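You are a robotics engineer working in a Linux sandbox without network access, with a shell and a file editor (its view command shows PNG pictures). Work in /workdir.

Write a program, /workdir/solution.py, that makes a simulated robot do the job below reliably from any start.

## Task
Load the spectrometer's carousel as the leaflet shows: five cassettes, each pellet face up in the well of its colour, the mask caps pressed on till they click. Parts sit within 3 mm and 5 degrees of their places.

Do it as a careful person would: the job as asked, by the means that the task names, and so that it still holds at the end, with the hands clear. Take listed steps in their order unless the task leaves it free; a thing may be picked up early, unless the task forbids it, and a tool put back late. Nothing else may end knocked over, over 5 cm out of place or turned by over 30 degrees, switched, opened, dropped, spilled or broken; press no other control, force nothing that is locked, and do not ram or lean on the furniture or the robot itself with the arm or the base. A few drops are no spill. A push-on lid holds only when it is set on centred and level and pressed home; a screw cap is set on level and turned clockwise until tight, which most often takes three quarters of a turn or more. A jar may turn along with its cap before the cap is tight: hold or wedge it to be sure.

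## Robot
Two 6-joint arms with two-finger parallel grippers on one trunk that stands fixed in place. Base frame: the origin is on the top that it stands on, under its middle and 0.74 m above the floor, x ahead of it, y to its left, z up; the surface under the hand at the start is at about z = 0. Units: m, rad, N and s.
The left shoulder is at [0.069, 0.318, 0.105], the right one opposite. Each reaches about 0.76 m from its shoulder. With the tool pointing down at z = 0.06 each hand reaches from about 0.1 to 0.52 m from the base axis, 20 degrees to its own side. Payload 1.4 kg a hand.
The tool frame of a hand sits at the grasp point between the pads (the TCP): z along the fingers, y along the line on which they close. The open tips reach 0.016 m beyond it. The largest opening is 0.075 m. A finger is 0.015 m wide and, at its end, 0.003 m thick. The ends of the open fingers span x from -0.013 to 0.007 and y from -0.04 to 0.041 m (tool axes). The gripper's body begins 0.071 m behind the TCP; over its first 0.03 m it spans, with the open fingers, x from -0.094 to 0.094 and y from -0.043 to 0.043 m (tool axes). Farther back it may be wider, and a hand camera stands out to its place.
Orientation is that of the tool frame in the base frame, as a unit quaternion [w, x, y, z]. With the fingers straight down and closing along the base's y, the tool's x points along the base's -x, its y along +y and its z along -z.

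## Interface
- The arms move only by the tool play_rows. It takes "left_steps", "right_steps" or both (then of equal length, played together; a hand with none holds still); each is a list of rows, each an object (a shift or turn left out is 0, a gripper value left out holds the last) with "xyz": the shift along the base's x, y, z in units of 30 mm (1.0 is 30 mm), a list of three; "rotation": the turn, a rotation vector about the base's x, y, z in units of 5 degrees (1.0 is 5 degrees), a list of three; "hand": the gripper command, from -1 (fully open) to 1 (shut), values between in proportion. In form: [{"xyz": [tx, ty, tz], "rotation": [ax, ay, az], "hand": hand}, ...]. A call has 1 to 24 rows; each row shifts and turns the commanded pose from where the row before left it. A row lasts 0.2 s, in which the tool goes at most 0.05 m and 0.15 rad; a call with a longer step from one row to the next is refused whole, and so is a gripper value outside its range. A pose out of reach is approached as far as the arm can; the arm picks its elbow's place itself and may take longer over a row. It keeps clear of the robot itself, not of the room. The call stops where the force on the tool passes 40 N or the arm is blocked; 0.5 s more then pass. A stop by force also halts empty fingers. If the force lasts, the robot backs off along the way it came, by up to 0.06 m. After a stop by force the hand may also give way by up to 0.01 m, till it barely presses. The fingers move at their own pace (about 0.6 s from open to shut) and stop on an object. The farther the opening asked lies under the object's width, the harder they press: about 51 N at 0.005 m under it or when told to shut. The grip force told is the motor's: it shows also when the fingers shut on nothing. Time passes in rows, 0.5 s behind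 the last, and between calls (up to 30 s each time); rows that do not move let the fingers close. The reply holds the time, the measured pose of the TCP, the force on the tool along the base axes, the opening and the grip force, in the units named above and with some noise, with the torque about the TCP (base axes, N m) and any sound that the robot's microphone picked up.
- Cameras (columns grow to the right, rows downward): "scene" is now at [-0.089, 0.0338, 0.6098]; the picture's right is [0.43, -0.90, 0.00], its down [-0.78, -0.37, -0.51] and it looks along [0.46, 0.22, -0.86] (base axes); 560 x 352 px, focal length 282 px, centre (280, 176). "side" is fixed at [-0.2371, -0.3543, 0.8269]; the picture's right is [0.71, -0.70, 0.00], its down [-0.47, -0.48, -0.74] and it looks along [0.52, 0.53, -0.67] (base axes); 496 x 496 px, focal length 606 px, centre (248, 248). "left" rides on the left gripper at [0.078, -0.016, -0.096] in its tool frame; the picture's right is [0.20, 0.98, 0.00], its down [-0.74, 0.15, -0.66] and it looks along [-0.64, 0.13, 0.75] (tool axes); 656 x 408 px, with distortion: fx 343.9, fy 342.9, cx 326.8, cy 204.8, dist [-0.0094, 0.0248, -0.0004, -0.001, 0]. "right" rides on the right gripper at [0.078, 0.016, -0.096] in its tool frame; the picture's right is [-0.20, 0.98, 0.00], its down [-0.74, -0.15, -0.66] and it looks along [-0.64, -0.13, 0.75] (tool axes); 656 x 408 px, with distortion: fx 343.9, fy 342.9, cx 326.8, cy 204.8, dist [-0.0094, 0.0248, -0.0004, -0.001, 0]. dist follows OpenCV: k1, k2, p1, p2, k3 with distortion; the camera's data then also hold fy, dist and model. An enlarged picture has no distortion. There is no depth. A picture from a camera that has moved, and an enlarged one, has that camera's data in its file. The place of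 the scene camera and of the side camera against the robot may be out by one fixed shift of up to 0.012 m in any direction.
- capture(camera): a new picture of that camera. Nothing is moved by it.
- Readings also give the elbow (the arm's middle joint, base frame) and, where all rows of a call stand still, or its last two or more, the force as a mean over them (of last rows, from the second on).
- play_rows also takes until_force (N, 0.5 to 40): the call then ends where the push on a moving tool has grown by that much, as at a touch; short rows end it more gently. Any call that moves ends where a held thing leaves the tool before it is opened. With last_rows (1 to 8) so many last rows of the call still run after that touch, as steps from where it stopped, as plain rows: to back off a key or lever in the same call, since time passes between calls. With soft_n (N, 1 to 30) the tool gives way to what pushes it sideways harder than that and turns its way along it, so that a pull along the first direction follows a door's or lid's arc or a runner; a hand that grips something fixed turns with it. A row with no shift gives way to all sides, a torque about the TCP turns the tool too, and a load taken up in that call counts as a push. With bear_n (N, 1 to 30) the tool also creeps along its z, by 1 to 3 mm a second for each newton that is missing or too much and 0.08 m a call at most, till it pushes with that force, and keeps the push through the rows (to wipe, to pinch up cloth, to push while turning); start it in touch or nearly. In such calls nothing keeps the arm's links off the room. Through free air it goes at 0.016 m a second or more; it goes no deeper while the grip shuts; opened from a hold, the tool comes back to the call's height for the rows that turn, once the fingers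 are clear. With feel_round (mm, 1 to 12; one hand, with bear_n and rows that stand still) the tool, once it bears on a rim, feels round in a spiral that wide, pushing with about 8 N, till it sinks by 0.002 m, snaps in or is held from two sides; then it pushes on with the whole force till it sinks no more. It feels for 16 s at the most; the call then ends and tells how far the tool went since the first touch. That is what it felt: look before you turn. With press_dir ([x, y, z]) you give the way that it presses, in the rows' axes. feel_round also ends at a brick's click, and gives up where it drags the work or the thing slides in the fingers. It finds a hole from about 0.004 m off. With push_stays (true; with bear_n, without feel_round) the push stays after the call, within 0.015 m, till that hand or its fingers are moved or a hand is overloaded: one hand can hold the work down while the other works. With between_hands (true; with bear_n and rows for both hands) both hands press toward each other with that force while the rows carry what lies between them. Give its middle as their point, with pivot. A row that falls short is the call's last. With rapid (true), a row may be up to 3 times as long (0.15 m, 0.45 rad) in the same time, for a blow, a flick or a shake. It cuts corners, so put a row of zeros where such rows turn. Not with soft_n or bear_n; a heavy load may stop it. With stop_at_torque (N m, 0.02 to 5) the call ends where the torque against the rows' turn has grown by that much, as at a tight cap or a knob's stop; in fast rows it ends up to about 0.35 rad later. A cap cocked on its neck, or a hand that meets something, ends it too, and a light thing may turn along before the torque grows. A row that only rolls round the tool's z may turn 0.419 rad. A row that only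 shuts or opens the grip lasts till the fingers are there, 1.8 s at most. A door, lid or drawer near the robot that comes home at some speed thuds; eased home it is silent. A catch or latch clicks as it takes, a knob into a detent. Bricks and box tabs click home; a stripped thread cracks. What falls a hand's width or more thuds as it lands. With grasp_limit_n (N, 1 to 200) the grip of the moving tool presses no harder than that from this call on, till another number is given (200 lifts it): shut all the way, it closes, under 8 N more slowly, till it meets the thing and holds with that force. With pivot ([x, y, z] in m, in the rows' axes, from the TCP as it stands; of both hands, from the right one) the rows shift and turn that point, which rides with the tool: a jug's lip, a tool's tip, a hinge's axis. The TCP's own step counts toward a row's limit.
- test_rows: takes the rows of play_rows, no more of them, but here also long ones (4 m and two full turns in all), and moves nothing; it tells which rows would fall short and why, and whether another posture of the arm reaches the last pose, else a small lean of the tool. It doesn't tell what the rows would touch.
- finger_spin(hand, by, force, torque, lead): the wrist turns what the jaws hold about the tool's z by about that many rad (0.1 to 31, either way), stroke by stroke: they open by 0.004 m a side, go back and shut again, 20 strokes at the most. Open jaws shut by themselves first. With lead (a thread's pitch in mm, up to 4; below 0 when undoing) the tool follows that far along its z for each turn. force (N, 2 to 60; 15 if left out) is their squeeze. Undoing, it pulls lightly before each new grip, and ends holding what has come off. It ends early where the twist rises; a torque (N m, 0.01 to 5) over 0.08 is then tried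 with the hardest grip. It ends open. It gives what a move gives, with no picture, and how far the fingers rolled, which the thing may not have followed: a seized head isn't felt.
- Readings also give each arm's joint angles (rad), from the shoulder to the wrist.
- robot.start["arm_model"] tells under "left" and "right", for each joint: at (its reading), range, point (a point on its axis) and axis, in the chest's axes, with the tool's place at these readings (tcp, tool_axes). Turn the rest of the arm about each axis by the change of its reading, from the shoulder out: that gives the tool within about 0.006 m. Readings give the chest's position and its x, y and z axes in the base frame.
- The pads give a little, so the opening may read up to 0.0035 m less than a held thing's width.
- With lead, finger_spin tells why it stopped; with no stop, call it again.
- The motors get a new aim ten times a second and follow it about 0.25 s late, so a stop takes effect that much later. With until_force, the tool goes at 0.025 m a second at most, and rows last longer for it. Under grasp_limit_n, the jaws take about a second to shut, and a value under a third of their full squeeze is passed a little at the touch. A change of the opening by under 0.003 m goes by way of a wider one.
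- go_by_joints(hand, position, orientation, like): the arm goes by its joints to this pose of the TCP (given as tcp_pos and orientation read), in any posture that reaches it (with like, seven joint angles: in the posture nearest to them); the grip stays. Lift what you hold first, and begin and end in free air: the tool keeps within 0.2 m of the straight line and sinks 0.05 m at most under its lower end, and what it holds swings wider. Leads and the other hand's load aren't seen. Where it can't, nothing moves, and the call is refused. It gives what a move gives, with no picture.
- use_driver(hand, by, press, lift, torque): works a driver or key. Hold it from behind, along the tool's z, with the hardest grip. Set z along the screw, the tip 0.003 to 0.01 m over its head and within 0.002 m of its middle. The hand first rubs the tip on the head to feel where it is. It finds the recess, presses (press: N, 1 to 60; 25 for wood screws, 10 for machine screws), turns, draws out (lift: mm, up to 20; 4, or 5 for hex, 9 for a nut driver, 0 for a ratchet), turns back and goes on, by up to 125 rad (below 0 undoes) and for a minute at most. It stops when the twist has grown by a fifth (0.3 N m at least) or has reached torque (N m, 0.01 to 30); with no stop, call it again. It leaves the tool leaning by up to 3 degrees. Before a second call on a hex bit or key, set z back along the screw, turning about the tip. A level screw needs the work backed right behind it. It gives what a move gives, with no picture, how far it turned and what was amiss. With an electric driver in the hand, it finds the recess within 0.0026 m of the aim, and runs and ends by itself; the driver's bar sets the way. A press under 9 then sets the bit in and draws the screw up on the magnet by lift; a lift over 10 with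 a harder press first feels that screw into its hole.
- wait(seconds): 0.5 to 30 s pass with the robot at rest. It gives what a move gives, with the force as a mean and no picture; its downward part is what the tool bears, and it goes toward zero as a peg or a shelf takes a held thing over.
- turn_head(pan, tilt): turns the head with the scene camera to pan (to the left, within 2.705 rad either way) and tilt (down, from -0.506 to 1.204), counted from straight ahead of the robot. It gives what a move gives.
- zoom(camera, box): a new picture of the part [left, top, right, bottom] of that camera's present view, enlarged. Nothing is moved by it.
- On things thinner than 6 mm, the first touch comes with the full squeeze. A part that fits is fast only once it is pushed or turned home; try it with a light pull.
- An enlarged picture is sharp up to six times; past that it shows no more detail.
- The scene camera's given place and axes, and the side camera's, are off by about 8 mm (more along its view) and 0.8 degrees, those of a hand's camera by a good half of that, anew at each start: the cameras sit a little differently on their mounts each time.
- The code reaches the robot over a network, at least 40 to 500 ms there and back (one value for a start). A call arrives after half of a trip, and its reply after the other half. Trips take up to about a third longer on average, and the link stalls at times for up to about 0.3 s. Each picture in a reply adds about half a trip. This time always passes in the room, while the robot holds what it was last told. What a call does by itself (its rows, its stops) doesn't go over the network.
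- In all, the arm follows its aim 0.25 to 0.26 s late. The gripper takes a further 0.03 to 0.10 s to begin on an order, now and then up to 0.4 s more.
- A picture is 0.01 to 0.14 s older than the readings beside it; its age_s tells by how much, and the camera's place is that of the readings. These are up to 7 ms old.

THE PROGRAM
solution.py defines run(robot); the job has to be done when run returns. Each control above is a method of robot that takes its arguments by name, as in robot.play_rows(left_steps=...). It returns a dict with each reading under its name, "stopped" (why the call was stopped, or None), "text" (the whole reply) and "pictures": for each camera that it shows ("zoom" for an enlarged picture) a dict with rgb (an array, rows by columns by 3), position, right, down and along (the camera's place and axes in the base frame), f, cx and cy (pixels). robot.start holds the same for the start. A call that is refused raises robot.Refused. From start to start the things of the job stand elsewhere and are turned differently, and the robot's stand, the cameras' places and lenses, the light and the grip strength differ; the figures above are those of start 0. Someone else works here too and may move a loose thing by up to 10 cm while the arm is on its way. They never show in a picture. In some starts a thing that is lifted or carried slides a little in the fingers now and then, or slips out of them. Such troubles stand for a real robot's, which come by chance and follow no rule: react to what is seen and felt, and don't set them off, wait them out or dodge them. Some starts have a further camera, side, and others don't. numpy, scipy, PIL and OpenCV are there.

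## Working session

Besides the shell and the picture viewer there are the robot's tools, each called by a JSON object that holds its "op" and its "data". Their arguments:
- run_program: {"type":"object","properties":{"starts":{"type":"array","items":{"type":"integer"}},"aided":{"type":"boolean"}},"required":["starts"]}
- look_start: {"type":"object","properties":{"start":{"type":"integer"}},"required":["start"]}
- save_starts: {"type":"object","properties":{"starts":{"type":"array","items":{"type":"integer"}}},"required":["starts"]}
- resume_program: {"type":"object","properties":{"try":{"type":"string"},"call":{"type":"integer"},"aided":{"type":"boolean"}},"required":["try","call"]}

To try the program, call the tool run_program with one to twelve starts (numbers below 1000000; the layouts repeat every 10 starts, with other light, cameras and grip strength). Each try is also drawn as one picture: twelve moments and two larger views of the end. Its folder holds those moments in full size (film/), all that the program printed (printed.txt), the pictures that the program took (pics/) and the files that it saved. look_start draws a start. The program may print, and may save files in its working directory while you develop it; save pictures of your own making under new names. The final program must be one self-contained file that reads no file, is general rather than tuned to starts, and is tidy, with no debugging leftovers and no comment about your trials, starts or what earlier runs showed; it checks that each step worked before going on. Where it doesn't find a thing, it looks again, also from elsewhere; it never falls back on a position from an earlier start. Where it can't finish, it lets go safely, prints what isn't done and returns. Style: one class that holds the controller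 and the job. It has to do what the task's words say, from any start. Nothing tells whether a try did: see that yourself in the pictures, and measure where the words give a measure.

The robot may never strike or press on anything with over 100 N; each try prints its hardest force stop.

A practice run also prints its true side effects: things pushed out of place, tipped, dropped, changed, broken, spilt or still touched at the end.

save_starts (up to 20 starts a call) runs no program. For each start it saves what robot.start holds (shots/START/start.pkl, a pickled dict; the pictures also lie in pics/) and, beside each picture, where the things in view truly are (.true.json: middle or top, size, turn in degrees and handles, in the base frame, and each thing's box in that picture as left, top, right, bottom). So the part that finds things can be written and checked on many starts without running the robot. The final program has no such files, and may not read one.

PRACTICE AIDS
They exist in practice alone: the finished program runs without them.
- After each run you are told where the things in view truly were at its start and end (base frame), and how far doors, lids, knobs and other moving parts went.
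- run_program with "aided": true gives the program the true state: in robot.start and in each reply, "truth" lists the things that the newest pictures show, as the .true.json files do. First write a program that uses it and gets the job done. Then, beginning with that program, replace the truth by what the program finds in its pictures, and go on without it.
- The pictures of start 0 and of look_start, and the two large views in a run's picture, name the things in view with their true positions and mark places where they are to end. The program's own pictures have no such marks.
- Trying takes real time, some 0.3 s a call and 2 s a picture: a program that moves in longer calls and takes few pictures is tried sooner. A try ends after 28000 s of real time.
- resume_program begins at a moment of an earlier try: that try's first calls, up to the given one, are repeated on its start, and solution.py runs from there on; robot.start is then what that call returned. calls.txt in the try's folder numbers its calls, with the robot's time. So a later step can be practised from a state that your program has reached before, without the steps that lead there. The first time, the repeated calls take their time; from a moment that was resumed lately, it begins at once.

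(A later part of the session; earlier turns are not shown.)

```bash
cd /workdir/dev; cat src/e_motion.py src/f_plan.py
```

```text
    # ---------------------------------------------------------------- moving

    @staticmethod
    def steps_between(path):
        """The tool's shifts and turns from each posture to the next."""
        places, axes = forward(np.asarray(path))
        turns = Rotation.from_matrix(axes[1:] @ axes[:-1].transpose(0, 2, 1)).as_rotvec()
        return np.diff(places[:, -1], axis=0), turns

    def rows_for(self, path):
        return [{"xyz": (shift / 0.03).tolist(), "rotation": (np.degrees(rotation) / 5).tolist()}
                for shift, rotation in zip(*self.steps_between(path))]

    def send(self, arm, commands, opening=None):
        """Plays a path of joint commands; raises RuntimeError where the arm doesn't get through."""
        path = [self.command[arm]]
        for command in commands:
            shifts, turns = self.steps_between(np.linspace(path[-1], command, 9))
            count = 1 + int(8 * max(norm(shifts).max() / 0.044, norm(turns).max() / 0.135))
            path += list(np.linspace(path[-1], command, count + 1)[1:])
        rows = self.rows_for(path)
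        if opening is not None:
            rows[0]["hand"] = float(1 - 2 * min(opening, WIDEST) / WIDEST)
        for start in range(0, len(rows), 24):
            self.reading = self.robot.play_rows(**{arm + "_steps": rows[start:start + 24]})
            self.snapped |= "snap" in self.reading["text"] or "click" in self.reading["text"]
            trouble = self.reading["stopped"] or ("out of reach" in self.reading["text"] and "it fell short")
            if trouble:
                self.take_up(arm)
                raise RuntimeError(f"the {arm} arm stopped: {trouble}")
        self.command[arm] = path[-1]

    def take_up(self, arm):
        """Makes the commanded pose known: the present one, or one a little above it."""
        self.command[arm] = self.joints(arm)
        for lift in (0.0, 0.03, 0.1):
            joints = np.clip(self.joints(arm) - lift * SHOULDER, LOWER, UPPER)
            places, axes = forward(joints)
            sign = -SIDE[arm]
            like = [sign * joints[0], joints[1], 0.0, *joints[2:4], sign * joints[4] + np.pi / 2, sign * joints[5]]
            try:
                self.reading = self.robot.go_by_joints(
                    hand=arm, position=(FOOT[arm] + places[-1]).tolist(), like=[float(angle) for angle in like],
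                    orientation=np.roll(Rotation.from_matrix(axes).as_quat(), 1).tolist())
            except self.robot.Refused:
                continue
            self.reading, self.command[arm] = self.robot.wait(seconds=0.5), joints
            break

    def follow(self, arm, path, push=None, learn=False):
        """Takes the joints along a path, leading each by its friction, and leaves them unloaded.

        With push, a force at the fingertips is kept up on the way. With learn, the friction is
        corrected by what each joint falls short.
        """
        joints, way, commands = self.joints(arm), np.zeros(6, int), []
        far, rest = abs(path[-1] - joints).max() > 0.03, self.command[arm] if push is None else joints
        for goal in path:
            moving = abs(goal - joints) > 0.0012
            way, joints = np.where(moving, np.sign(goal - joints), way).astype(int), np.where(moving, goal, joints)
            lag = LAG + LAG_PER_LOAD * abs(weight(joints)) + self.extra_lag[arm][way, range(6)]
            load = 0 if push is None else push @ self.jacobian(arm, joints, PAD) / STIFFNESS
            rest = np.where(way != 0, joints, rest)
            commands.append(rest + way * lag + load)
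        self.send(arm, commands + commands[-1:] * (1 + far) + [rest + load])
        if learn:
            short = np.clip(way * (joints - self.joints(arm)), -0.008, 0.008)
            self.extra_lag[arm][way, range(6)] = np.clip(self.extra_lag[arm][way, range(6)] + 0.5 * short,
                                                         -0.6 * LAG, 0.02)

    def grip(self, arm, opening):
        self.send(arm, [self.command[arm]], opening)
        return self.reading[arm + "_opening"]

    def hindrance(self, arm, path):
        """What the robot says where it would be in its own way on a path; None where it wouldn't."""
        picked = [path[k] for k in np.unique(np.linspace(0, len(path) - 1, 24).astype(int))]
        reply = self.robot.test_rows(**{arm + "_steps": self.rows_for([self.command[arm], *picked])})
        return reply["text"] if "hand would fall short" in reply["text"] else None

    def eased(self, corners):
        """Postures along a path with corners, a row apart, spaced for a gentle start and end."""
        fine = np.vstack([np.linspace(start, end, 16) for start, end in zip(corners, corners[1:])])
        shifts, turns = self.steps_between(fine)
        rows = np.r_[0, np.cumsum(np.maximum(norm(shifts) / 0.036, norm(turns) / 0.105) + 1e-9)]
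        counts = np.arange(1, int(rows[-1]) + 4)
        times = np.cumsum(np.minimum(1, np.minimum(counts / 2, counts[::-1] / 3)))
        return np.array([np.interp(times / times[-1] * rows[-1], rows, joint) for joint in fine.T]).T

    def raised(self, arm, joints, heights):
        """Postures with the tool higher by these heights: straight up, or else by the shoulder alone."""
        place, axes = self.pose(arm, joints)
        reach, heights = self.polar(arm, place)[1], np.reshape(heights, (-1, 1))
        straight = self.solve(arm, place + heights * UP, np.tile(axes, (len(heights), 1, 1)))
        if reach < 0.5 and np.isfinite(straight).all():
            return straight
        return joints - SHOULDER * heights / max(reach - 0.02, 0.1)

    def headroom(self, arm, joints, floor=CRUISE):
        """How far the hand, with what it holds, has to rise to be above a height."""
        centres, radii = self.body(arm, joints)
        return floor - (centres[:-5, 2] - radii[:-5]).min()

    def uncramped(self, arm, path):
        """The beginning of a path, as far as the robot's own parts leave room for it."""
        room = self.room(arm, path, self.reading[arm + "_opening"])
        return path[np.minimum.accumulate(room) > min(0.008, room[0] - 0.004)]

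    def ascent(self, arm, joints, floor=CRUISE):
        """Postures that lift the hand over a height, and higher on a stretched arm, which wavers."""
        height = max(0.0, self.headroom(arm, joints, floor + np.interp(joints[2], (0.6, 1.0), (0.025, 0))))
        return self.uncramped(arm, self.raised(arm, joints, np.r_[0, min(0.003, height), np.linspace(0, height, 6)[1:]]))

    def rise(self, arm, floor=CRUISE):
        path = self.ascent(arm, self.joints(arm), floor)
        if abs(path[-1] - path[0]).max() > 0.005:
            self.follow(arm, path[1:])

    def settle(self, arm, point, target, tolerance, ahead=0.0):
        """Brings a point of the tool to a target with the shoulder and the wrist.

        The tolerance is one length, or one for each of the base's axes. With ahead, only the wrist
        moves: it aims so that lowering the shoulder by about that angle will bring the point there.
        Returns the angle that is then left.
        """
        for leniency in (1, 1, 1, 1, 1.3, 1.6, 2, 2.5, 3, np.inf):
            joints = self.joints(arm) + ahead * SHOULDER
            place, axes = self.pose(arm, joints)
            jacobian, step = self.jacobian(arm, joints, point)[:, (1, 3, 4)], np.zeros(6)
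            step[[1, 3, 4]] = np.linalg.solve(jacobian.T @ jacobian + 0.04 ** 2 * np.eye(3),
                                              jacobian.T @ (target - place - axes @ point))
            if ahead:
                ahead, step[1] = ahead + step[1], 0
            if norm(jacobian @ step[[1, 3, 4]] / tolerance) < leniency:
                return ahead
            self.follow(arm, [self.joints(arm) + step], learn=True)

    # ---------------------------------------------------------------- planning

    @staticmethod
    def clearance(centres, radii, cylinders):
        """For each posture, the least distance between its balls and some upright cylinders."""
        cylinders = np.array(cylinders)
        near = (cylinders[:, :2] + cylinders[:, 2:3] > centres[..., :2].min((0, 1)) - 0.1).all(1)
        near &= (cylinders[:, :2] - cylinders[:, 2:3] < centres[..., :2].max((0, 1)) + 0.1).all(1)
        x, y, radius, foot, top = np.float32(cylinders[near]).T
        east, north, high = np.float32(np.moveaxis(centres, -1, 0)[..., None])
        apart = np.maximum(np.hypot(east - x, north - y) - radius, np.maximum(foot - high, high - top))
        return (apart.min(-1, initial=1) - radii - 0.003 * (radii > 0)).min(-1)

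    @staticmethod
    def room(arm, joints, opening):
        """For each posture, how far the arm keeps from the robot's own parts, as the robot's guard reckons it."""
        balls = GUARDED + np.outer(np.arange(len(GUARDED)) < 2, (0, opening / 2, 0, 0))
        balls = np.vstack([balls, balls * (1, -1, 1, 1), (0.082, -0.018 * SIDE[arm], -0.117, 0.024)])
        places, axes = forward(joints)
        places = places + FOOT[arm]
        hand = places[:, -1:] + balls[:, :3] @ np.swapaxes(axes, -1, -2)
        centres = np.hstack([hand, places[:, 4:5], np.linspace(places[:, 2], places[:, 1], 5, axis=1)])
        radii = np.r_[balls[:, 3], 0.042, 0.048, [0.033] * 4]
        gaps = [from_rod(centres, start, end) - radii - radius for start, end, radius in OWN_PARTS]
        return np.hstack([*gaps, from_rod(hand, places[:, :1], places[:, 1:2]) - balls[:, 3] - 0.037]).min(1)

    def gaps(self, arm, joints, opening, cylinders, laden=True):
        """For each posture: the gap to known things, to ground never seen bare, and the lowest height.

        What stands unknown on the table is taken to taper upward; beyond its edges there may be walls.
        """
        centres, radii = self.body(arm, joints, opening, laden)
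        centres, radii = centres[:, :-2], radii[:-2]
        room = self.room(arm, joints, opening) - self.guard_margin
        known = np.minimum(self.clearance(centres, radii, cylinders), room / 2)
        cells = self.cell(centres)
        unknown = (np.minimum(centres[..., 2] / 6 - self.inland[cells], -0.01 - self.off_table[cells]) - radii).min(-1)
        return known, unknown, (centres[..., 2] - radii - 0.003 * (radii > 0)).min(-1)

    def risks(self, arm, joints, opening, cylinders):
        """What speaks against each of some postures at a part; infinite where one can't be taken."""
        costs, valid = np.full(len(joints), np.inf), joints[:, 2] >= self.least_elbow
        if valid.any():
            joints = joints[valid]
            known, unknown, lowest = self.gaps(arm, joints, opening, cylinders, laden=False)
            cost = 5 * np.exp(-known / 0.004) + 40 * np.clip(0.02 - unknown, 0, 0.1)
            cost += np.exp(-np.minimum(joints - LOWER, UPPER - joints) / 0.1).sum(-1)
            cost += 30 * np.maximum(0, 1 - joints[:, 2]) ** 2
            for other, shunned in self.shunned:
                cost += 5 * (other == arm) * np.exp(-(norm(joints - shunned) / 0.3) ** 2)
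            costs[valid] = np.where((known > 0.0005) & (lowest > 0.001), cost, np.inf)
        return costs

    @staticmethod
    def hold_at(part, lean, tip=0.0, along=0.0, higher=0.0):
        """Where a part's foot and axis lie in the frame of a tool that grips it at a lean.

        The part is tipped from upright by an angle, toward the heading of the tool. The grip may lie
        off the usual place, by a share of its height along it or by some length higher.
        """
        form, up, axis = KINDS[part.kind], attitude(0, lean).T @ UP, attitude(0, lean + tip).T @ UP
        across = np.interp(lean, (-0.6, 0.35, 1.0), (-0.007, -0.003, 0.002))
        corner = min((x - across) * up[0] for x in (-0.01, 0.005))
        depth = form.height / 2 - form.hold if abs(np.cos(tip)) > 0.95 else 0.005
        middle = np.array([across, 0, PAD[2]]) + (depth + corner - higher) * up
        return held_as(part, middle - (0.5 + along) * form.height * axis, axis)

    def stance(self, arm, hold, ground, cylinders, tip=0.0, headings=HEADINGS):
        """The best posture and opening for a hand whose part rests over a point at a tip, or None."""
        form, found = KINDS[hold.part.kind], []
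        axes = attitude(self.polar(arm, ground)[0] + headings, hold.lean - tip)
        middle = ground + half_height(form, np.cos(tip)) * UP
        joints = self.solve(arm, middle - axes @ (hold.foot + form.height / 2 * hold.axis), axes)
        for margin, extra in ((0.007, 0), (0.0035, 1.5)):
            opening = 2 * (form.radius + margin)
            costs = self.risks(arm, joints, opening, cylinders) + 0.7 * headings ** 2 + extra
            if np.isfinite(costs.min()):
                found.append(Record(arm=arm, hold=hold, opening=opening, cost=costs.min(), stroke=None,
                                    joints=joints[costs.argmin()], axis=axes[costs.argmin()] @ hold.axis))
        return cheapest(found)

    @staticmethod
    def landings(hold):
        """The tips at which a held part can be let go, the best first.

        Each tells how many quarter turns from upright the part will then come to rest.
        """
        form, found = KINDS[hold.part.kind], []
        brinks = np.pi / 2 + np.array([-1, 1]) * np.arctan2(form.height / 2, form.radius)
        for tip in (0.0, np.pi / 2, -np.pi / 2, np.pi, *wrapped(hold.lean - LEANS)):
            if LEANS[0] - 0.05 < wrapped(hold.lean - tip) < LEANS[-1] + 0.05 and abs(abs(tip) - brinks).min() > 0.24:
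                turns = (abs(tip) > brinks).sum()
                fall = abs(abs(tip) - turns * np.pi / 2)
                found.append(Record(tip=tip, turns=turns, fall=fall, cost=12 * turns + 8 * fall))
        return sorted(found, key=lambda landing: landing.cost)

    def grasps(self, arm, part, ground, axis, cylinders, leans=LEANS):
        """The best stance at each lean for gripping a part that rests over a point, with its axis so."""
        ways, found = [(np.pi * (axis[2] < 0), HEADINGS, 0)], []
        if norm(axis[:2]) > 0.15:
            ahead = np.arctan2(axis[1], axis[0]) - self.polar(arm, ground)[0]
            skews = np.array([0, -0.5, 0.5, -1, 1]) / norm(axis[:2])
            ways = [(sign * np.arccos(axis[2]), wrapped(ahead + np.pi * (sign < 0) + skew * skews), skew - 0.1)
                    for sign in (1, -1) for skew in (0.1, 0.3)[:1 + part.perched]]
        offsets = product((0, -0.25, 0.25), (0, 0.006)) if part.perched and abs(axis[2]) < 0.7 else [(0, 0)]
        for (tip, headings, skew), lean, (along, higher) in product(ways, leans, offsets):
            if grasp := self.stance(arm, self.hold_at(part, lean, tip, along, higher), ground, cylinders, tip, headings):
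                grasp.cost += 3 * (lean - 0.33) ** 2 if axis[2] == 1 else self.landings(grasp.hold)[0].cost
                grasp.cost += 15 * skew + 10 * abs(along) + 500 * higher
                found.append(grasp)
        return found

    def main_arm(self):
        return min(SIDE, key=lambda arm: self.polar(arm, self.carousel())[1])

    def placing(self, hold, well):
        foot = np.r_[self.foot(well)[:2], KINDS[hold.part.kind].seat]
        return self.stance(self.main_arm(), hold, foot, self.obstacles([well, hold.part, *well.stack]))

    def plan(self, part, well=None, spared=()):
        """The cheapest way to take up a part: for a well, for setting it aside, or failing that to drag it."""
        main, cylinders, upright = self.main_arm(), self.around(part, spared), part.axis[2] == 1
        placings = [self.placing(self.hold_at(part, lean), well) for lean in LEANS if well and upright]
        placings = {placing.hold.lean: placing.cost for placing in placings if placing}
        detour = 4 + min((cost + 3 * (lean - 0.33) ** 2 for lean, cost in placings.items()), default=0)
        plans = [grasp for arm in SIDE for grasp in self.grasps(arm, part, self.ground(part), part.axis, cylinders)]
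        for grasp in plans:
            lean = grasp.hold.lean
            direct = placings.get(lean, np.inf) + 30 * max(0, lean - 0.55, 0.1 - lean)
            grasp.hold.aside = grasp.arm != main or direct > detour
            grasp.cost += detour + 2 * (grasp.arm != main) if grasp.hold.aside else direct
        if self.ground(part)[2] < 0.005 and all(grasp.cost > (25 if upright else 50) for grasp in plans):
            plans += [self.plan_drag(arm, part, cylinders) for arm in SIDE]
        return cheapest(plans)

    def awkwardness(self, arm, points):
        """How far points lie out of an arm's easy reach, or too near to the robot and the carousel."""
        x, y, radius, foot, top = np.array(self.fixtures()).T[..., None]
        lacking = np.where(top > 0.04, 0.12, 0.03) + radius - np.hypot(points[:, 0] - x, points[:, 1] - y)
        return np.maximum(0, self.polar(arm, points)[1] - 0.58) + (lacking * (foot < 0.2)).max(0).clip(0)

    def plan_drag(self, arm, part, cylinders):
        """A stroke with the shut fingers on a part's top that draws it to a better place, or None.

        It holds best where the fingers reach past the far rim and bear on it with their sloping side.
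        A part that rolls goes half as far as the fingers, so they begin well beyond it.
        """
        form, (*middle, girth, _, height) = KINDS[part.kind], self.cylinder(part)
        top, plans = np.array([*middle, height]), []
        bearing, reach = self.polar(arm, top)
        length = 0.04 if reach < 0.58 else np.clip(reach - 0.6, 0.02, 0.04)
        ways = -turn(2, bearing + np.radians(np.arange(0, 360, 20)))[..., 0]
        gains = (self.awkwardness(arm, top[None]) - self.awkwardness(arm, top + length * ways)) / length
        x, y, radius, foot, _ = np.array(cylinders).T[..., None]
        headings = np.arange(-0.6, 0.61, 0.1) if reach > 0.58 else np.arange(-3, 3.1, 0.25)
        leans = np.arange(0.95, 1.41, 0.05) if reach > 0.58 else np.arange(0.3, 1.3, 0.15)
        axes = np.array([attitude(bearing + heading, lean, roll)
                         for heading, lean, roll in product(headings, leans, (-np.pi / 2, np.pi / 2))])
        for way, gain in zip(ways[gains > 0.6], gains[gains > 0.6]):
            lane = top + np.linspace(0.3, 1, 4)[:, None] * length * way
            if ((np.hypot(lane[:, 0] - x, lane[:, 1] - y) < radius + girth + 0.002) & (foot < 0.03)).any():
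                continue
            wedged = (abs(np.arccos(-axes[:, 2, 2]) - 1.05) < 0.11) & (unit(axes[:, :2, 2]) @ way[:2] < -0.93)
            strokes = [(behind, form.drag, axes) for behind in (0.01, 0.005, 0.0, -0.005, -0.01)]
            if wedged.any() and abs(part.axis[2]) > 0.5:
                strokes.append((form.edges[0, 0, 0] + 0.007, 3.0, axes[wedged]))
            if abs(part.axis[2]) < 0.5 and abs(part.axis @ way) < 0.7:
                flat = (-axes[:, 2, 2] < np.cos(0.9)) & (unit(axes[:, :2, 2]) @ way[:2] < -0.8)
                strokes += [(length / 2 + spare, 1.0, axes[flat]) for spare in (0.01, 0.005) if flat.any()]
            for behind, force, tools in strokes:
                tips = top - behind * way + np.outer((0, length), way)
                ends = [self.solve(arm, tip - tools @ PAD, tools) for tip in tips]
                costs = sum(self.risks(arm, joints, 0, cylinders) for joints in ends) / 2
                costs += 28 - 3 * gain - 300 * behind + 4 * (1 + tools[:, 2, 2]) + 25 * (part.axis[2] < 0.5)
                if np.isfinite(costs.min()):
                    plans.append(Record(arm=arm, hold=Record(part=part), opening=0, cost=costs.min(),
                                        joints=ends[0][costs.argmin()], stroke=length * way, force=force))
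        return cheapest(plans)

    def plan_clearing(self, part, depth=2):
        """A plan for a neighbour that keeps the hand from a part, or None."""
        others = [thing for kind in ORDER for thing in self.loose(kind) if thing is not part]
        others = sorted(others, key=lambda thing: norm(self.foot(thing) - self.foot(part)))[:6]
        others = [thing for thing in others if norm(self.foot(thing) - self.foot(part)) < 0.2]
        if not self.plan(part, spared=others):
            return None
        blockers = [thing for thing in others if self.plan(part, spared=[thing])] or others
        plan = cheapest(self.plan(thing) for thing in blockers)
        if not plan and depth > 1:
            plan = cheapest(self.plan_clearing(thing, depth - 1) for thing in blockers[:3])
        return plan

    def free_spots(self, arm):
        """Places on the table with room round them, each with what speaks against it, the best first."""
        room = CELL * cv2.distanceTransform(np.uint8(self.bare & ~self.taken()), cv2.DIST_L2, 5)
        costs = 40 * np.maximum(0, 0.075 - room) + 1.5 * norm(GROUND - self.pose(arm)[0])
        costs += 10 * np.maximum(0, abs(self.polar(self.main_arm(), GROUND)[1] - 0.38) - 0.12)
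        costs += norm(GROUND - self.carousel())
        costs[(room < KINDS[self.held[arm].part.kind].radius + 0.008) | (self.polar(arm, GROUND)[1] > 0.7)] = np.inf
        spots = []
        while len(spots) < 60 and np.isfinite(costs.min()):
            spots.append((GROUND.reshape(-1, 3)[costs.argmin()], costs.min()))
            costs[norm(GROUND - spots[-1][0]) < 0.04] = np.inf
        return spots

    def plan_landing(self, arm, landing, spot, cost):
        """A stance that lets the held part go at a spot where the main arm takes it easily, or None."""
        hold, cylinders = self.held[arm], self.obstacles()
        headings = np.radians([-100, -80, 80, 100]) if landing.turns == 1 else HEADINGS
        stance = any_plan(self.stance(arm, hold, spot + drop * UP, cylinders, landing.tip, headings)
                          for drop in (0, 0.006)[:1 + (landing.tip != 0)])
        if not stance:
            return None
        stance.axis = (UP, unit(stance.axis * (1, 1, 0)), -UP)[landing.turns]
        leans = LEANS if landing.turns else (0.2, 0.4)
        again = cheapest(self.grasps(self.main_arm(), hold.part, spot, stance.axis, cylinders, leans))
        if again:
            stance.cost, stance.spot, stance.fall = stance.cost + again.cost + cost, spot, landing.fall
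        return again and stance

    def plan_aside(self, arm):
        """A stance that sets the held part on free table, as nearly upright as the hand can, or None."""
        spots = self.free_spots(arm)
        return any_plan(cheapest(islice(filter(None, (self.plan_landing(arm, landing, *spot) for spot in spots)), 8))
                        for landing in self.landings(self.held[arm]))

    def way_out(self, arm, joints, opening):
        """A posture beside a cramped one, from which the arm folds most freely."""
        place, axes = self.pose(arm, joints)
        shifts = [far * way + up * UP for far, way, up in
                  product((0.05, 0.1), turn(2, np.arange(8) * np.pi / 4)[..., 0], (0.0, 0.04))]
        postures = self.solve(arm, place + shifts, np.tile(axes, (len(shifts), 1, 1)))

        def gap(posture):
            path = np.vstack([np.linspace(joints, posture, 6)[2:], np.linspace(posture, folded(posture), 12)])
            return min(0.01, self.gaps(arm, path, opening, self.obstacles())[0].min())

        return max([joints, *postures[np.isfinite(postures).all(-1)]], key=gap)

    def routes(self, arm, goal, opening):
        """Paths of postures to a goal that keep clear of the things, by way of higher or more folded ones."""
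        cylinders, ends = self.obstacles(), [self.joints(arm), goal]
        for cramped in (False, True):
            start, end = (self.way_out(arm, joints, opening) if cramped else joints for joints in ends)
            options = [[], [np.r_[end[0], start[1:]]], [np.r_[start[0], end[1:]]]]
            pairs = [[self.raised(arm, joints, height)[0] for joints in (start, end)] for height in (0.02, 0.04, 0.08)]
            pairs += [[folded(joints, share) for joints in (start, end)] for share in (0.3, 0.6, 1.0)]
            options += [option for pair in pairs for option in (pair[:1], pair[1:], pair)]
            plans = []
            for option in options:
                path = self.eased([ends[0], start, *option, end, goal])
                fine = np.vstack([*ends, path, (path[1:] + path[:-1]) / 2])
                known, unknown, lowest = self.gaps(arm, fine, opening, cylinders)
                if known.min() > min(0.003, *(known[:2] - 0.001)) and (abs(fine.clip(LOWER, UPPER) - fine) < 0.04).all():
                    cost = 0.1 * len(path) + 10 * np.exp(-known / 0.006).mean() + 10 * np.exp(-known.min() / 0.006)
                    cost += 200 * np.clip(0.02 - unknown, 0, 0.1).mean() + 100 * np.clip(0.02 - unknown, 0, 0.1).max()
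                    plans.append(Record(path=path, cost=cost + 300 * max(0, CRUISE - 0.008 - lowest.min())))
            yield from (plan.path for plan in sorted(plans, key=lambda plan: plan.cost)[:3])

    def make_room(self, arm, postures):
        """Folds the other arm and swings it to where it keeps clear of some postures of this one."""
        other = next(other for other in SIDE if other != arm)
        centres, radii = self.body(arm, np.array(postures))
        now = self.joints(other)

        def gap(joints):
            balls, sizes = self.body(other, joints)
            return (norm(centres[:, radii > 0, None] - balls[::3]) - radii[radii > 0, None] - sizes[::3]).min()

        if abs(now - FOLDED)[1:].max() > 0.1 or gap(now) < 0.05:
            swings = SIDE[other] * np.arange(-0.4, 2.3, 0.2)
            swing = max(swings, key=lambda swing: min(gap(FOLDED + swing * SWING), 0.09) - 0.005 * abs(swing - now[0]))
            self.travel(other, FOLDED + swing * SWING, alone=True)

    def travel(self, arm, goal, opening=None, onward=(), alone=False):
        """Takes an arm to a posture through free air, if it can also go onward from there; a held part stays held."""
        if opening is not None and not self.held[arm] and abs(opening - self.reading[arm + "_opening"]) > 0.002:
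            self.grip(arm, opening)
        if abs(goal - self.joints(arm)).max() < 0.01:
            return None
        trouble = f"the {arm} arm has no free way"
        for path in self.routes(arm, goal, self.reading[arm + "_opening"]):
            if not alone:
                self.make_room(arm, [*path, *onward])
            if not (trouble := self.hindrance(arm, [*path, *onward])):
                self.follow(arm, path)
                return self.take_up(arm)
        raise RuntimeError(trouble)
```

```bash
cd /workdir/dev; cat src/g_skill.py
```

```text
    # ---------------------------------------------------------------- handling the parts

    def lookouts(self, stance, thing, floor):
        """Postures above a stance from which the hand's camera sees a thing, the best first."""
        arm, cylinders = stance.arm, self.obstacles()
        above = self.ascent(arm, stance.joints, floor)[-1]
        place, axes = self.pose(arm, above)
        aside = unit(np.cross(UP, axes[:, 2] - axes[:, 0]))
        shifts = np.array([ahead * np.cross(aside, UP) + side * aside + up * UP for up in (0, 0.04)
                           for ahead in (0, -0.03, 0.03, -0.06, 0.06) for side in (0, -0.035, 0.035)])
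        postures = self.solve(arm, place + shifts, np.tile(axes, (len(shifts), 1, 1)))
        opening = self.reading[arm + "_opening"] if self.held[arm] else stance.opening
        costs = self.risks(arm, postures, opening, cylinders) + 25 * norm(shifts)
        others = [self.cylinder(other) for other in self.things if other is not thing]
        for k in np.flatnonzero(np.isfinite(costs)):
            view = self.preview(arm, postures[k])
            self.cover_fingers(view, opening)
            points, _, _, shown = self.outline(view, thing.kind, self.foot(thing), thing.axis)
            shown &= ~self.shadowed(view, points, self.screens(view) + others)
            costs[k] += 20 * max(0, 0.7 - shown.mean()) ** 2 + 2 * (1 - shown.mean()) - 3 * unit(view.eye - self.top(thing))[2]
            if self.gaps(arm, np.linspace(postures[k], above, 4), opening, cylinders)[0].min() < 0.003:
                costs[k] = np.inf
        found = []
        while len(found) < 3 and np.isfinite(costs.min()):
            found.append(postures[costs.argmin()])
            costs[norm(shifts - shifts[costs.argmin()]) < 0.045] = np.inf
        return found or [above]

    def hover(self, stance, thing, floor=CRUISE, discover=()):
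        """Goes above a stance and looks for a thing, from up to three sides; returns the last view."""
        arm, expected = stance.arm, self.foot(thing)
        for lookout in self.lookouts(stance, thing, floor):
            self.travel(arm, lookout, stance.opening, [stance.joints])
            self.check_hold(arm)
            view = self.look(arm, discover, focus=expected)
            if thing in view.seen or thing not in self.things or thing.perched:
                break
        return view

    def lower(self, arm, goal, height):
        """Goes over a posture, then straight down to a height above it."""
        start = max(height, self.pose(arm)[0][2] - self.pose(arm, goal)[0][2])
        heights = height + (start - height) * np.linspace(1, 0, 4 + int((start - height) / 0.008)) ** 1.5
        path = self.uncramped(arm, self.raised(arm, goal, heights[::-1]))[::-1]
        self.follow(arm, [*self.eased([self.joints(arm), path[0]]), *path[1:]])

    def reconsider(self, view, part):
        """Tries the other places and ways in which a part could rest, if it has fallen or fits poorly."""
        fit, screens, ground = part.fit, part.fit.screens, self.ground(part)
        within = 0.02 * view.focal[0] / norm(fit.top - view.eye)
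        for axes in ([UP], LYING) if fit.quality < 0.85 else ():
            for other in self.search(view, part.kind, axes, ground, within=within, screens=screens, most=3):
                fallen = part.fallen or abs(other.axis @ part.axis) < 0.5
                other = self.refit(view, other, screens, fallen)
                if other and other.quality > max(fit.quality, part.fit.quality) + 0.12:
                    fit, part.fallen = other, fallen
        moved, fit = fit is not part.fit, part.fallen and self.refit(view, fit, screens) or fit
        axis = resting(fit.axis)
        if moved or axis @ part.axis < 0.5:
            ground[:2] = (fit.foot + fit.top)[:2] / 2
            self.set_down(part, self.foot_over(part.kind, ground, axis), 0.01, axis)
            self.correct(view, self.top(part), fit.top, fit.spread, part.slot)
        part.fallen &= abs(axis[2]) < 0.5

    def sight(self, plan):
        """Hovers over the part of a plan and finds it afresh; returns how far its place was off."""
        part = plan.hold.part
        expected, axis = self.ground(part), part.axis
        view = self.hover(plan, part, max(CRUISE, self.cylinder(part)[4] + 0.019), ORDER)
        if part.perched:
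            return np.zeros(3)
        if part not in view.seen:
            self.lose(part)
            self.discover(view, part.kind)
            raise RuntimeError(f"a {part.kind} isn't where it was")
        self.reconsider(view, part)
        if part.axis @ axis < 0.99:
            raise RuntimeError(f"a {part.kind} lies otherwise than it seemed")
        return self.ground(part) - expected

    def pick(self, grasp):
        arm, hold, part = grasp.arm, grasp.hold, grasp.hold.part
        self.sight(grasp)
        form, ground, axes = KINDS[part.kind], self.ground(part), self.pose(arm, grasp.joints)[1]
        middle, point = self.foot(part) + form.height / 2 * part.axis, hold.foot + form.height / 2 * hold.axis
        goal, cylinders = self.solve(arm, middle - axes @ point, axes), self.around(part)
        if self.risks(arm, goal[None], grasp.opening, cylinders)[0] > grasp.cost + 3:
            raise RuntimeError(f"a {part.kind} needs another grasp")
        height = self.headroom(arm, goal, self.cylinder(part)[4] + 0.004)
        self.lower(arm, goal, height)
        place, axes = self.pose(arm, self.raised(arm, goal, height)[0])
        self.settle(arm, point, place + axes @ point, 0.2 * (grasp.opening - 2 * form.radius))
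        self.lower(arm, goal, 0)
        self.settle(arm, point, middle, (0.0016, 0.0016, 0.001))
        place, axes = self.pose(arm)
        if abs(place + axes @ point - middle)[2] > 0.003 + 0.001 * part.failures:
            raise RuntimeError(f"the hand doesn't come to rest at a {part.kind}")
        if abs(self.grip(arm, 0) + 0.0013 - 2 * form.radius) > 0.003:
            self.grip(arm, grasp.opening)
            self.spread[part.slot, part.slot] += np.eye(2) * 0.01 ** 2
            raise RuntimeError(f"the fingers missed a {part.kind}")
        place, axes = self.pose(arm)
        axis = unit(part.axis @ axes * (1, 0, 1))
        self.held[arm] = held_as(part, (middle - place) @ axes * (1, 0, 1) - form.height / 2 * axis, axis, hold.aside)
        self.forget(part)
        away = sum((unit(ground - (x, y, ground[2])) for x, y, radius, low, top in cylinders
                    if np.hypot(*(ground[:2] - (x, y))) < radius + form.radius + 0.003
                    and low < 0.03 and top > ground[2] + 0.005), np.zeros(3))
        beside = self.solve(arm, place + 0.005 * unit(away) + 0.0005 * UP, axes)
        if away.any() and np.isfinite(beside).all():
            self.follow(arm, np.linspace(self.joints(arm), beside, 3)[1:])
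        self.rise(arm, max(0.09, ground[2] + 0.02) if self.on_carousel(ground) else CRUISE)
        self.check_hold(arm)

    def check_hold(self, arm):
        if self.held[arm] and self.reading[arm + "_opening"] < 0.008:
            raise RuntimeError(f"a {self.held[arm].part.kind} slipped out of the fingers")

    def drag(self, plan):
        arm, part = plan.arm, plan.hold.part
        shift = self.sight(plan)
        place, axes = self.pose(arm, plan.joints)
        path = self.solve(arm, place + shift + np.linspace(0, 1, 9)[:, None] * plan.stroke, np.tile(axes, (9, 1, 1)))
        if not np.isfinite(path).all():
            raise RuntimeError(f"a {part.kind} needs another stroke")
        self.lower(arm, path[0], 0.01)
        place, axes = self.pose(arm, self.raised(arm, path[0], 0.01)[0])
        self.settle(arm, PAD, place + axes @ PAD, 0.002)
        self.set_down(part, self.foot(part) + 0.7 * plan.stroke, 0.012, part.axis)
        self.tumbled.add(part.kind)
        self.follow(arm, [*self.raised(arm, path[0], [0.006, 0.003]), *path], push=-plan.force * UP)
        self.rise(arm)

    def measure_hold(self, view):
        """Finds in a picture how the part lies in the fingers."""
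        arm = view.camera
        hold, (place, axes) = self.held[arm], self.pose(arm)
        form, (foot, axis) = KINDS[hold.part.kind], self.held_pose(arm)
        for slide, least in ((0.0, 0.6), (0.005, 0.75), (0.009, 0.75), (0.0, 0.5)):
            fit = self.fit(view, hold.part.kind, foot - slide * axis, axis, lean=0.06)
            if fit and fit.quality > least:
                break
        else:
            raise RuntimeError(f"the {hold.part.kind} in the fingers isn't recognised")
        miss = fit.top - foot - form.height * axis
        slid = norm(np.cross(miss, unit(fit.top - view.eye))) > 0.0022
        top = fit.top - fit.spread @ np.linalg.solve(np.eye(3) * (0.004 if slid else 0.0008) ** 2 + fit.spread, miss)
        axis = unit(fit.axis @ axes * (1, 0, 1))
        self.held[arm] = held_as(hold.part, (top - place) @ axes - form.height * axis, axis)

    def release(self, stance, foot, spread, floor=CRUISE, axis=UP):
        """Opens the fingers round a part that comes to rest at a place and lifts the hand off it."""
        arm, part = stance.arm, stance.hold.part
        self.send(arm, [self.joints(arm)])
        self.grip(arm, stance.opening)
        self.held[arm] = None
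        self.set_down(part, foot, spread, axis)
        self.rise(arm, floor)

    def set_aside(self, arm):
        stance = self.plan_aside(arm)
        if not stance:
            raise RuntimeError("there is no free place on the table")
        self.shunned.append((arm, stance.joints))
        self.travel(arm, self.ascent(arm, stance.joints)[-1], onward=[stance.joints])
        self.check_hold(arm)
        self.look(arm, ORDER, focus=stance.spot)
        if self.gaps(arm, stance.joints[None], stance.opening, self.obstacles())[0] < 0.0005:
            raise RuntimeError("a place on the table is no longer free")
        self.lower(arm, stance.joints, 0.002)
        self.follow(arm, [stance.joints], push=-0.5 * UP)
        self.check_hold(arm)
        part = stance.hold.part
        ground = np.r_[self.cylinder(part, self.held_pose(arm))[:2], 0]
        self.release(stance, self.foot_over(part.kind, ground, stance.axis), 0.004 + 0.015 * stance.fall, axis=stance.axis)
        self.shunned.pop()
        self.look(arm)

    def insert(self, arm, well):
        part = self.held[arm].part
        form, stance = KINDS[part.kind], self.placing(self.held[arm], well)
        below = (well.stack or [well])[-1]
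        floor = max(self.top(below)[2] + 0.024, CRUISE)
        view = self.hover(stance, below, floor)
        self.measure_hold(view)
        if below not in view.seen and (part.failures < 2 or below not in self.things):
            raise RuntimeError(f"the {below.kind} of the {well.colour} well isn't seen")
        hold = self.held[arm]
        stance = self.placing(hold, well)
        if not stance:
            raise RuntimeError(f"the {part.kind} lies awkwardly in the fingers")
        seat = np.r_[self.foot(below if part.kind != "cap" else well.stack[0])[:2], form.seat]
        aim = seat + (0, 0.0015, -0.0015)[part.failures % 3] * unit((view.eye - seat) * (1, 1, 0)) * part.jammed
        axes = self.pose(arm, stance.joints)[1]
        goal = self.solve(arm, aim - axes @ hold.foot, axes)
        self.snapped = False
        for entry in form.entries:
            self.enter(arm, goal, aim, entry - form.seat)
        self.seat(arm, goal, aim)
        if part.kind == "cap" and not self.snapped:
            self.follow(arm, self.raised(arm, goal, [0.0, 0.003, 0.006]))
            self.seat(arm, goal, aim)
        part.well = well
        well.stack.append(part)
        floor = max(floor, form.seat + form.height + 0.012)
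        self.release(stance, seat, 0.004, floor)
        self.check_seat(stance, well, floor)

    def enter(self, arm, goal, seat, height):
        """Aims the held part at a guide whose mouth is at a height above its seat, and starts it in."""
        point, reach = self.held[arm].foot, self.polar(arm, seat)[1] - 0.02
        mouth = self.raised(arm, goal, height - 0.001)[0]
        self.lower(arm, mouth - 0.005 / reach * SHOULDER, 0)
        ahead = self.settle(arm, point, seat + (height - 0.001) * UP, 0.0005, ahead=0.005 / reach)
        ahead += min(0.004, height - 0.001) / reach
        self.follow(arm, self.joints(arm) + np.linspace(0.25, 1, 4)[:, None] * ahead * SHOULDER)

    def seat(self, arm, goal, seat):
        """Lowers the held part onto its seat; a cap is pressed until it clicks."""
        def height():
            return self.held_pose(arm)[0][2] - seat[2]

        kind = self.held[arm].part.kind
        if height() > 0.003:
            self.follow(arm, self.raised(arm, goal, np.linspace(height(), 0, 2 + int(height() / 0.004))[1:]))
        slack = max(0.004, 0.4 * (KINDS[kind].entries[-1] - seat[2]))
        for force in (4, 10, 16, 24) if kind == "cap" else (1, 3):
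            try:
                self.follow(arm, [self.joints(arm)], push=-force * UP)
            except RuntimeError:
                if not self.snapped or height() > slack:
                    raise
            if (self.snapped and force > 4) if kind == "cap" else height() < slack:
                break
        self.check_hold(arm)
        if height() >= slack and not self.snapped:
            self.held[arm].part.jammed = True
            raise RuntimeError(f"the {kind} didn't go in")

    def check_seat(self, stance, well, floor):
        """Looks whether the part that was put in last sits centred and level; if not, it is loose again."""
        part = well.stack[-1]
        seat = self.foot(well.stack[1] if part.kind == "pellet" else well)
        view = self.look(stance.arm)
        if part not in view.seen:
            view = self.hover(stance, part, floor)
        if part in view.seen:
            fit = self.fit(view, part.kind, part.fit.foot, part.fit.axis, view.screens, lean=0.2) or part.fit
            if norm((self.foot(part) - seat)[:2]) < 0.0028 and norm(fit.axis[:2]) < (0.06 if part.kind == "pellet" else 0.15):
                return
        self.unseat(part)
        raise RuntimeError(f"the {part.kind} in the {well.colour} well doesn't sit right")
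```

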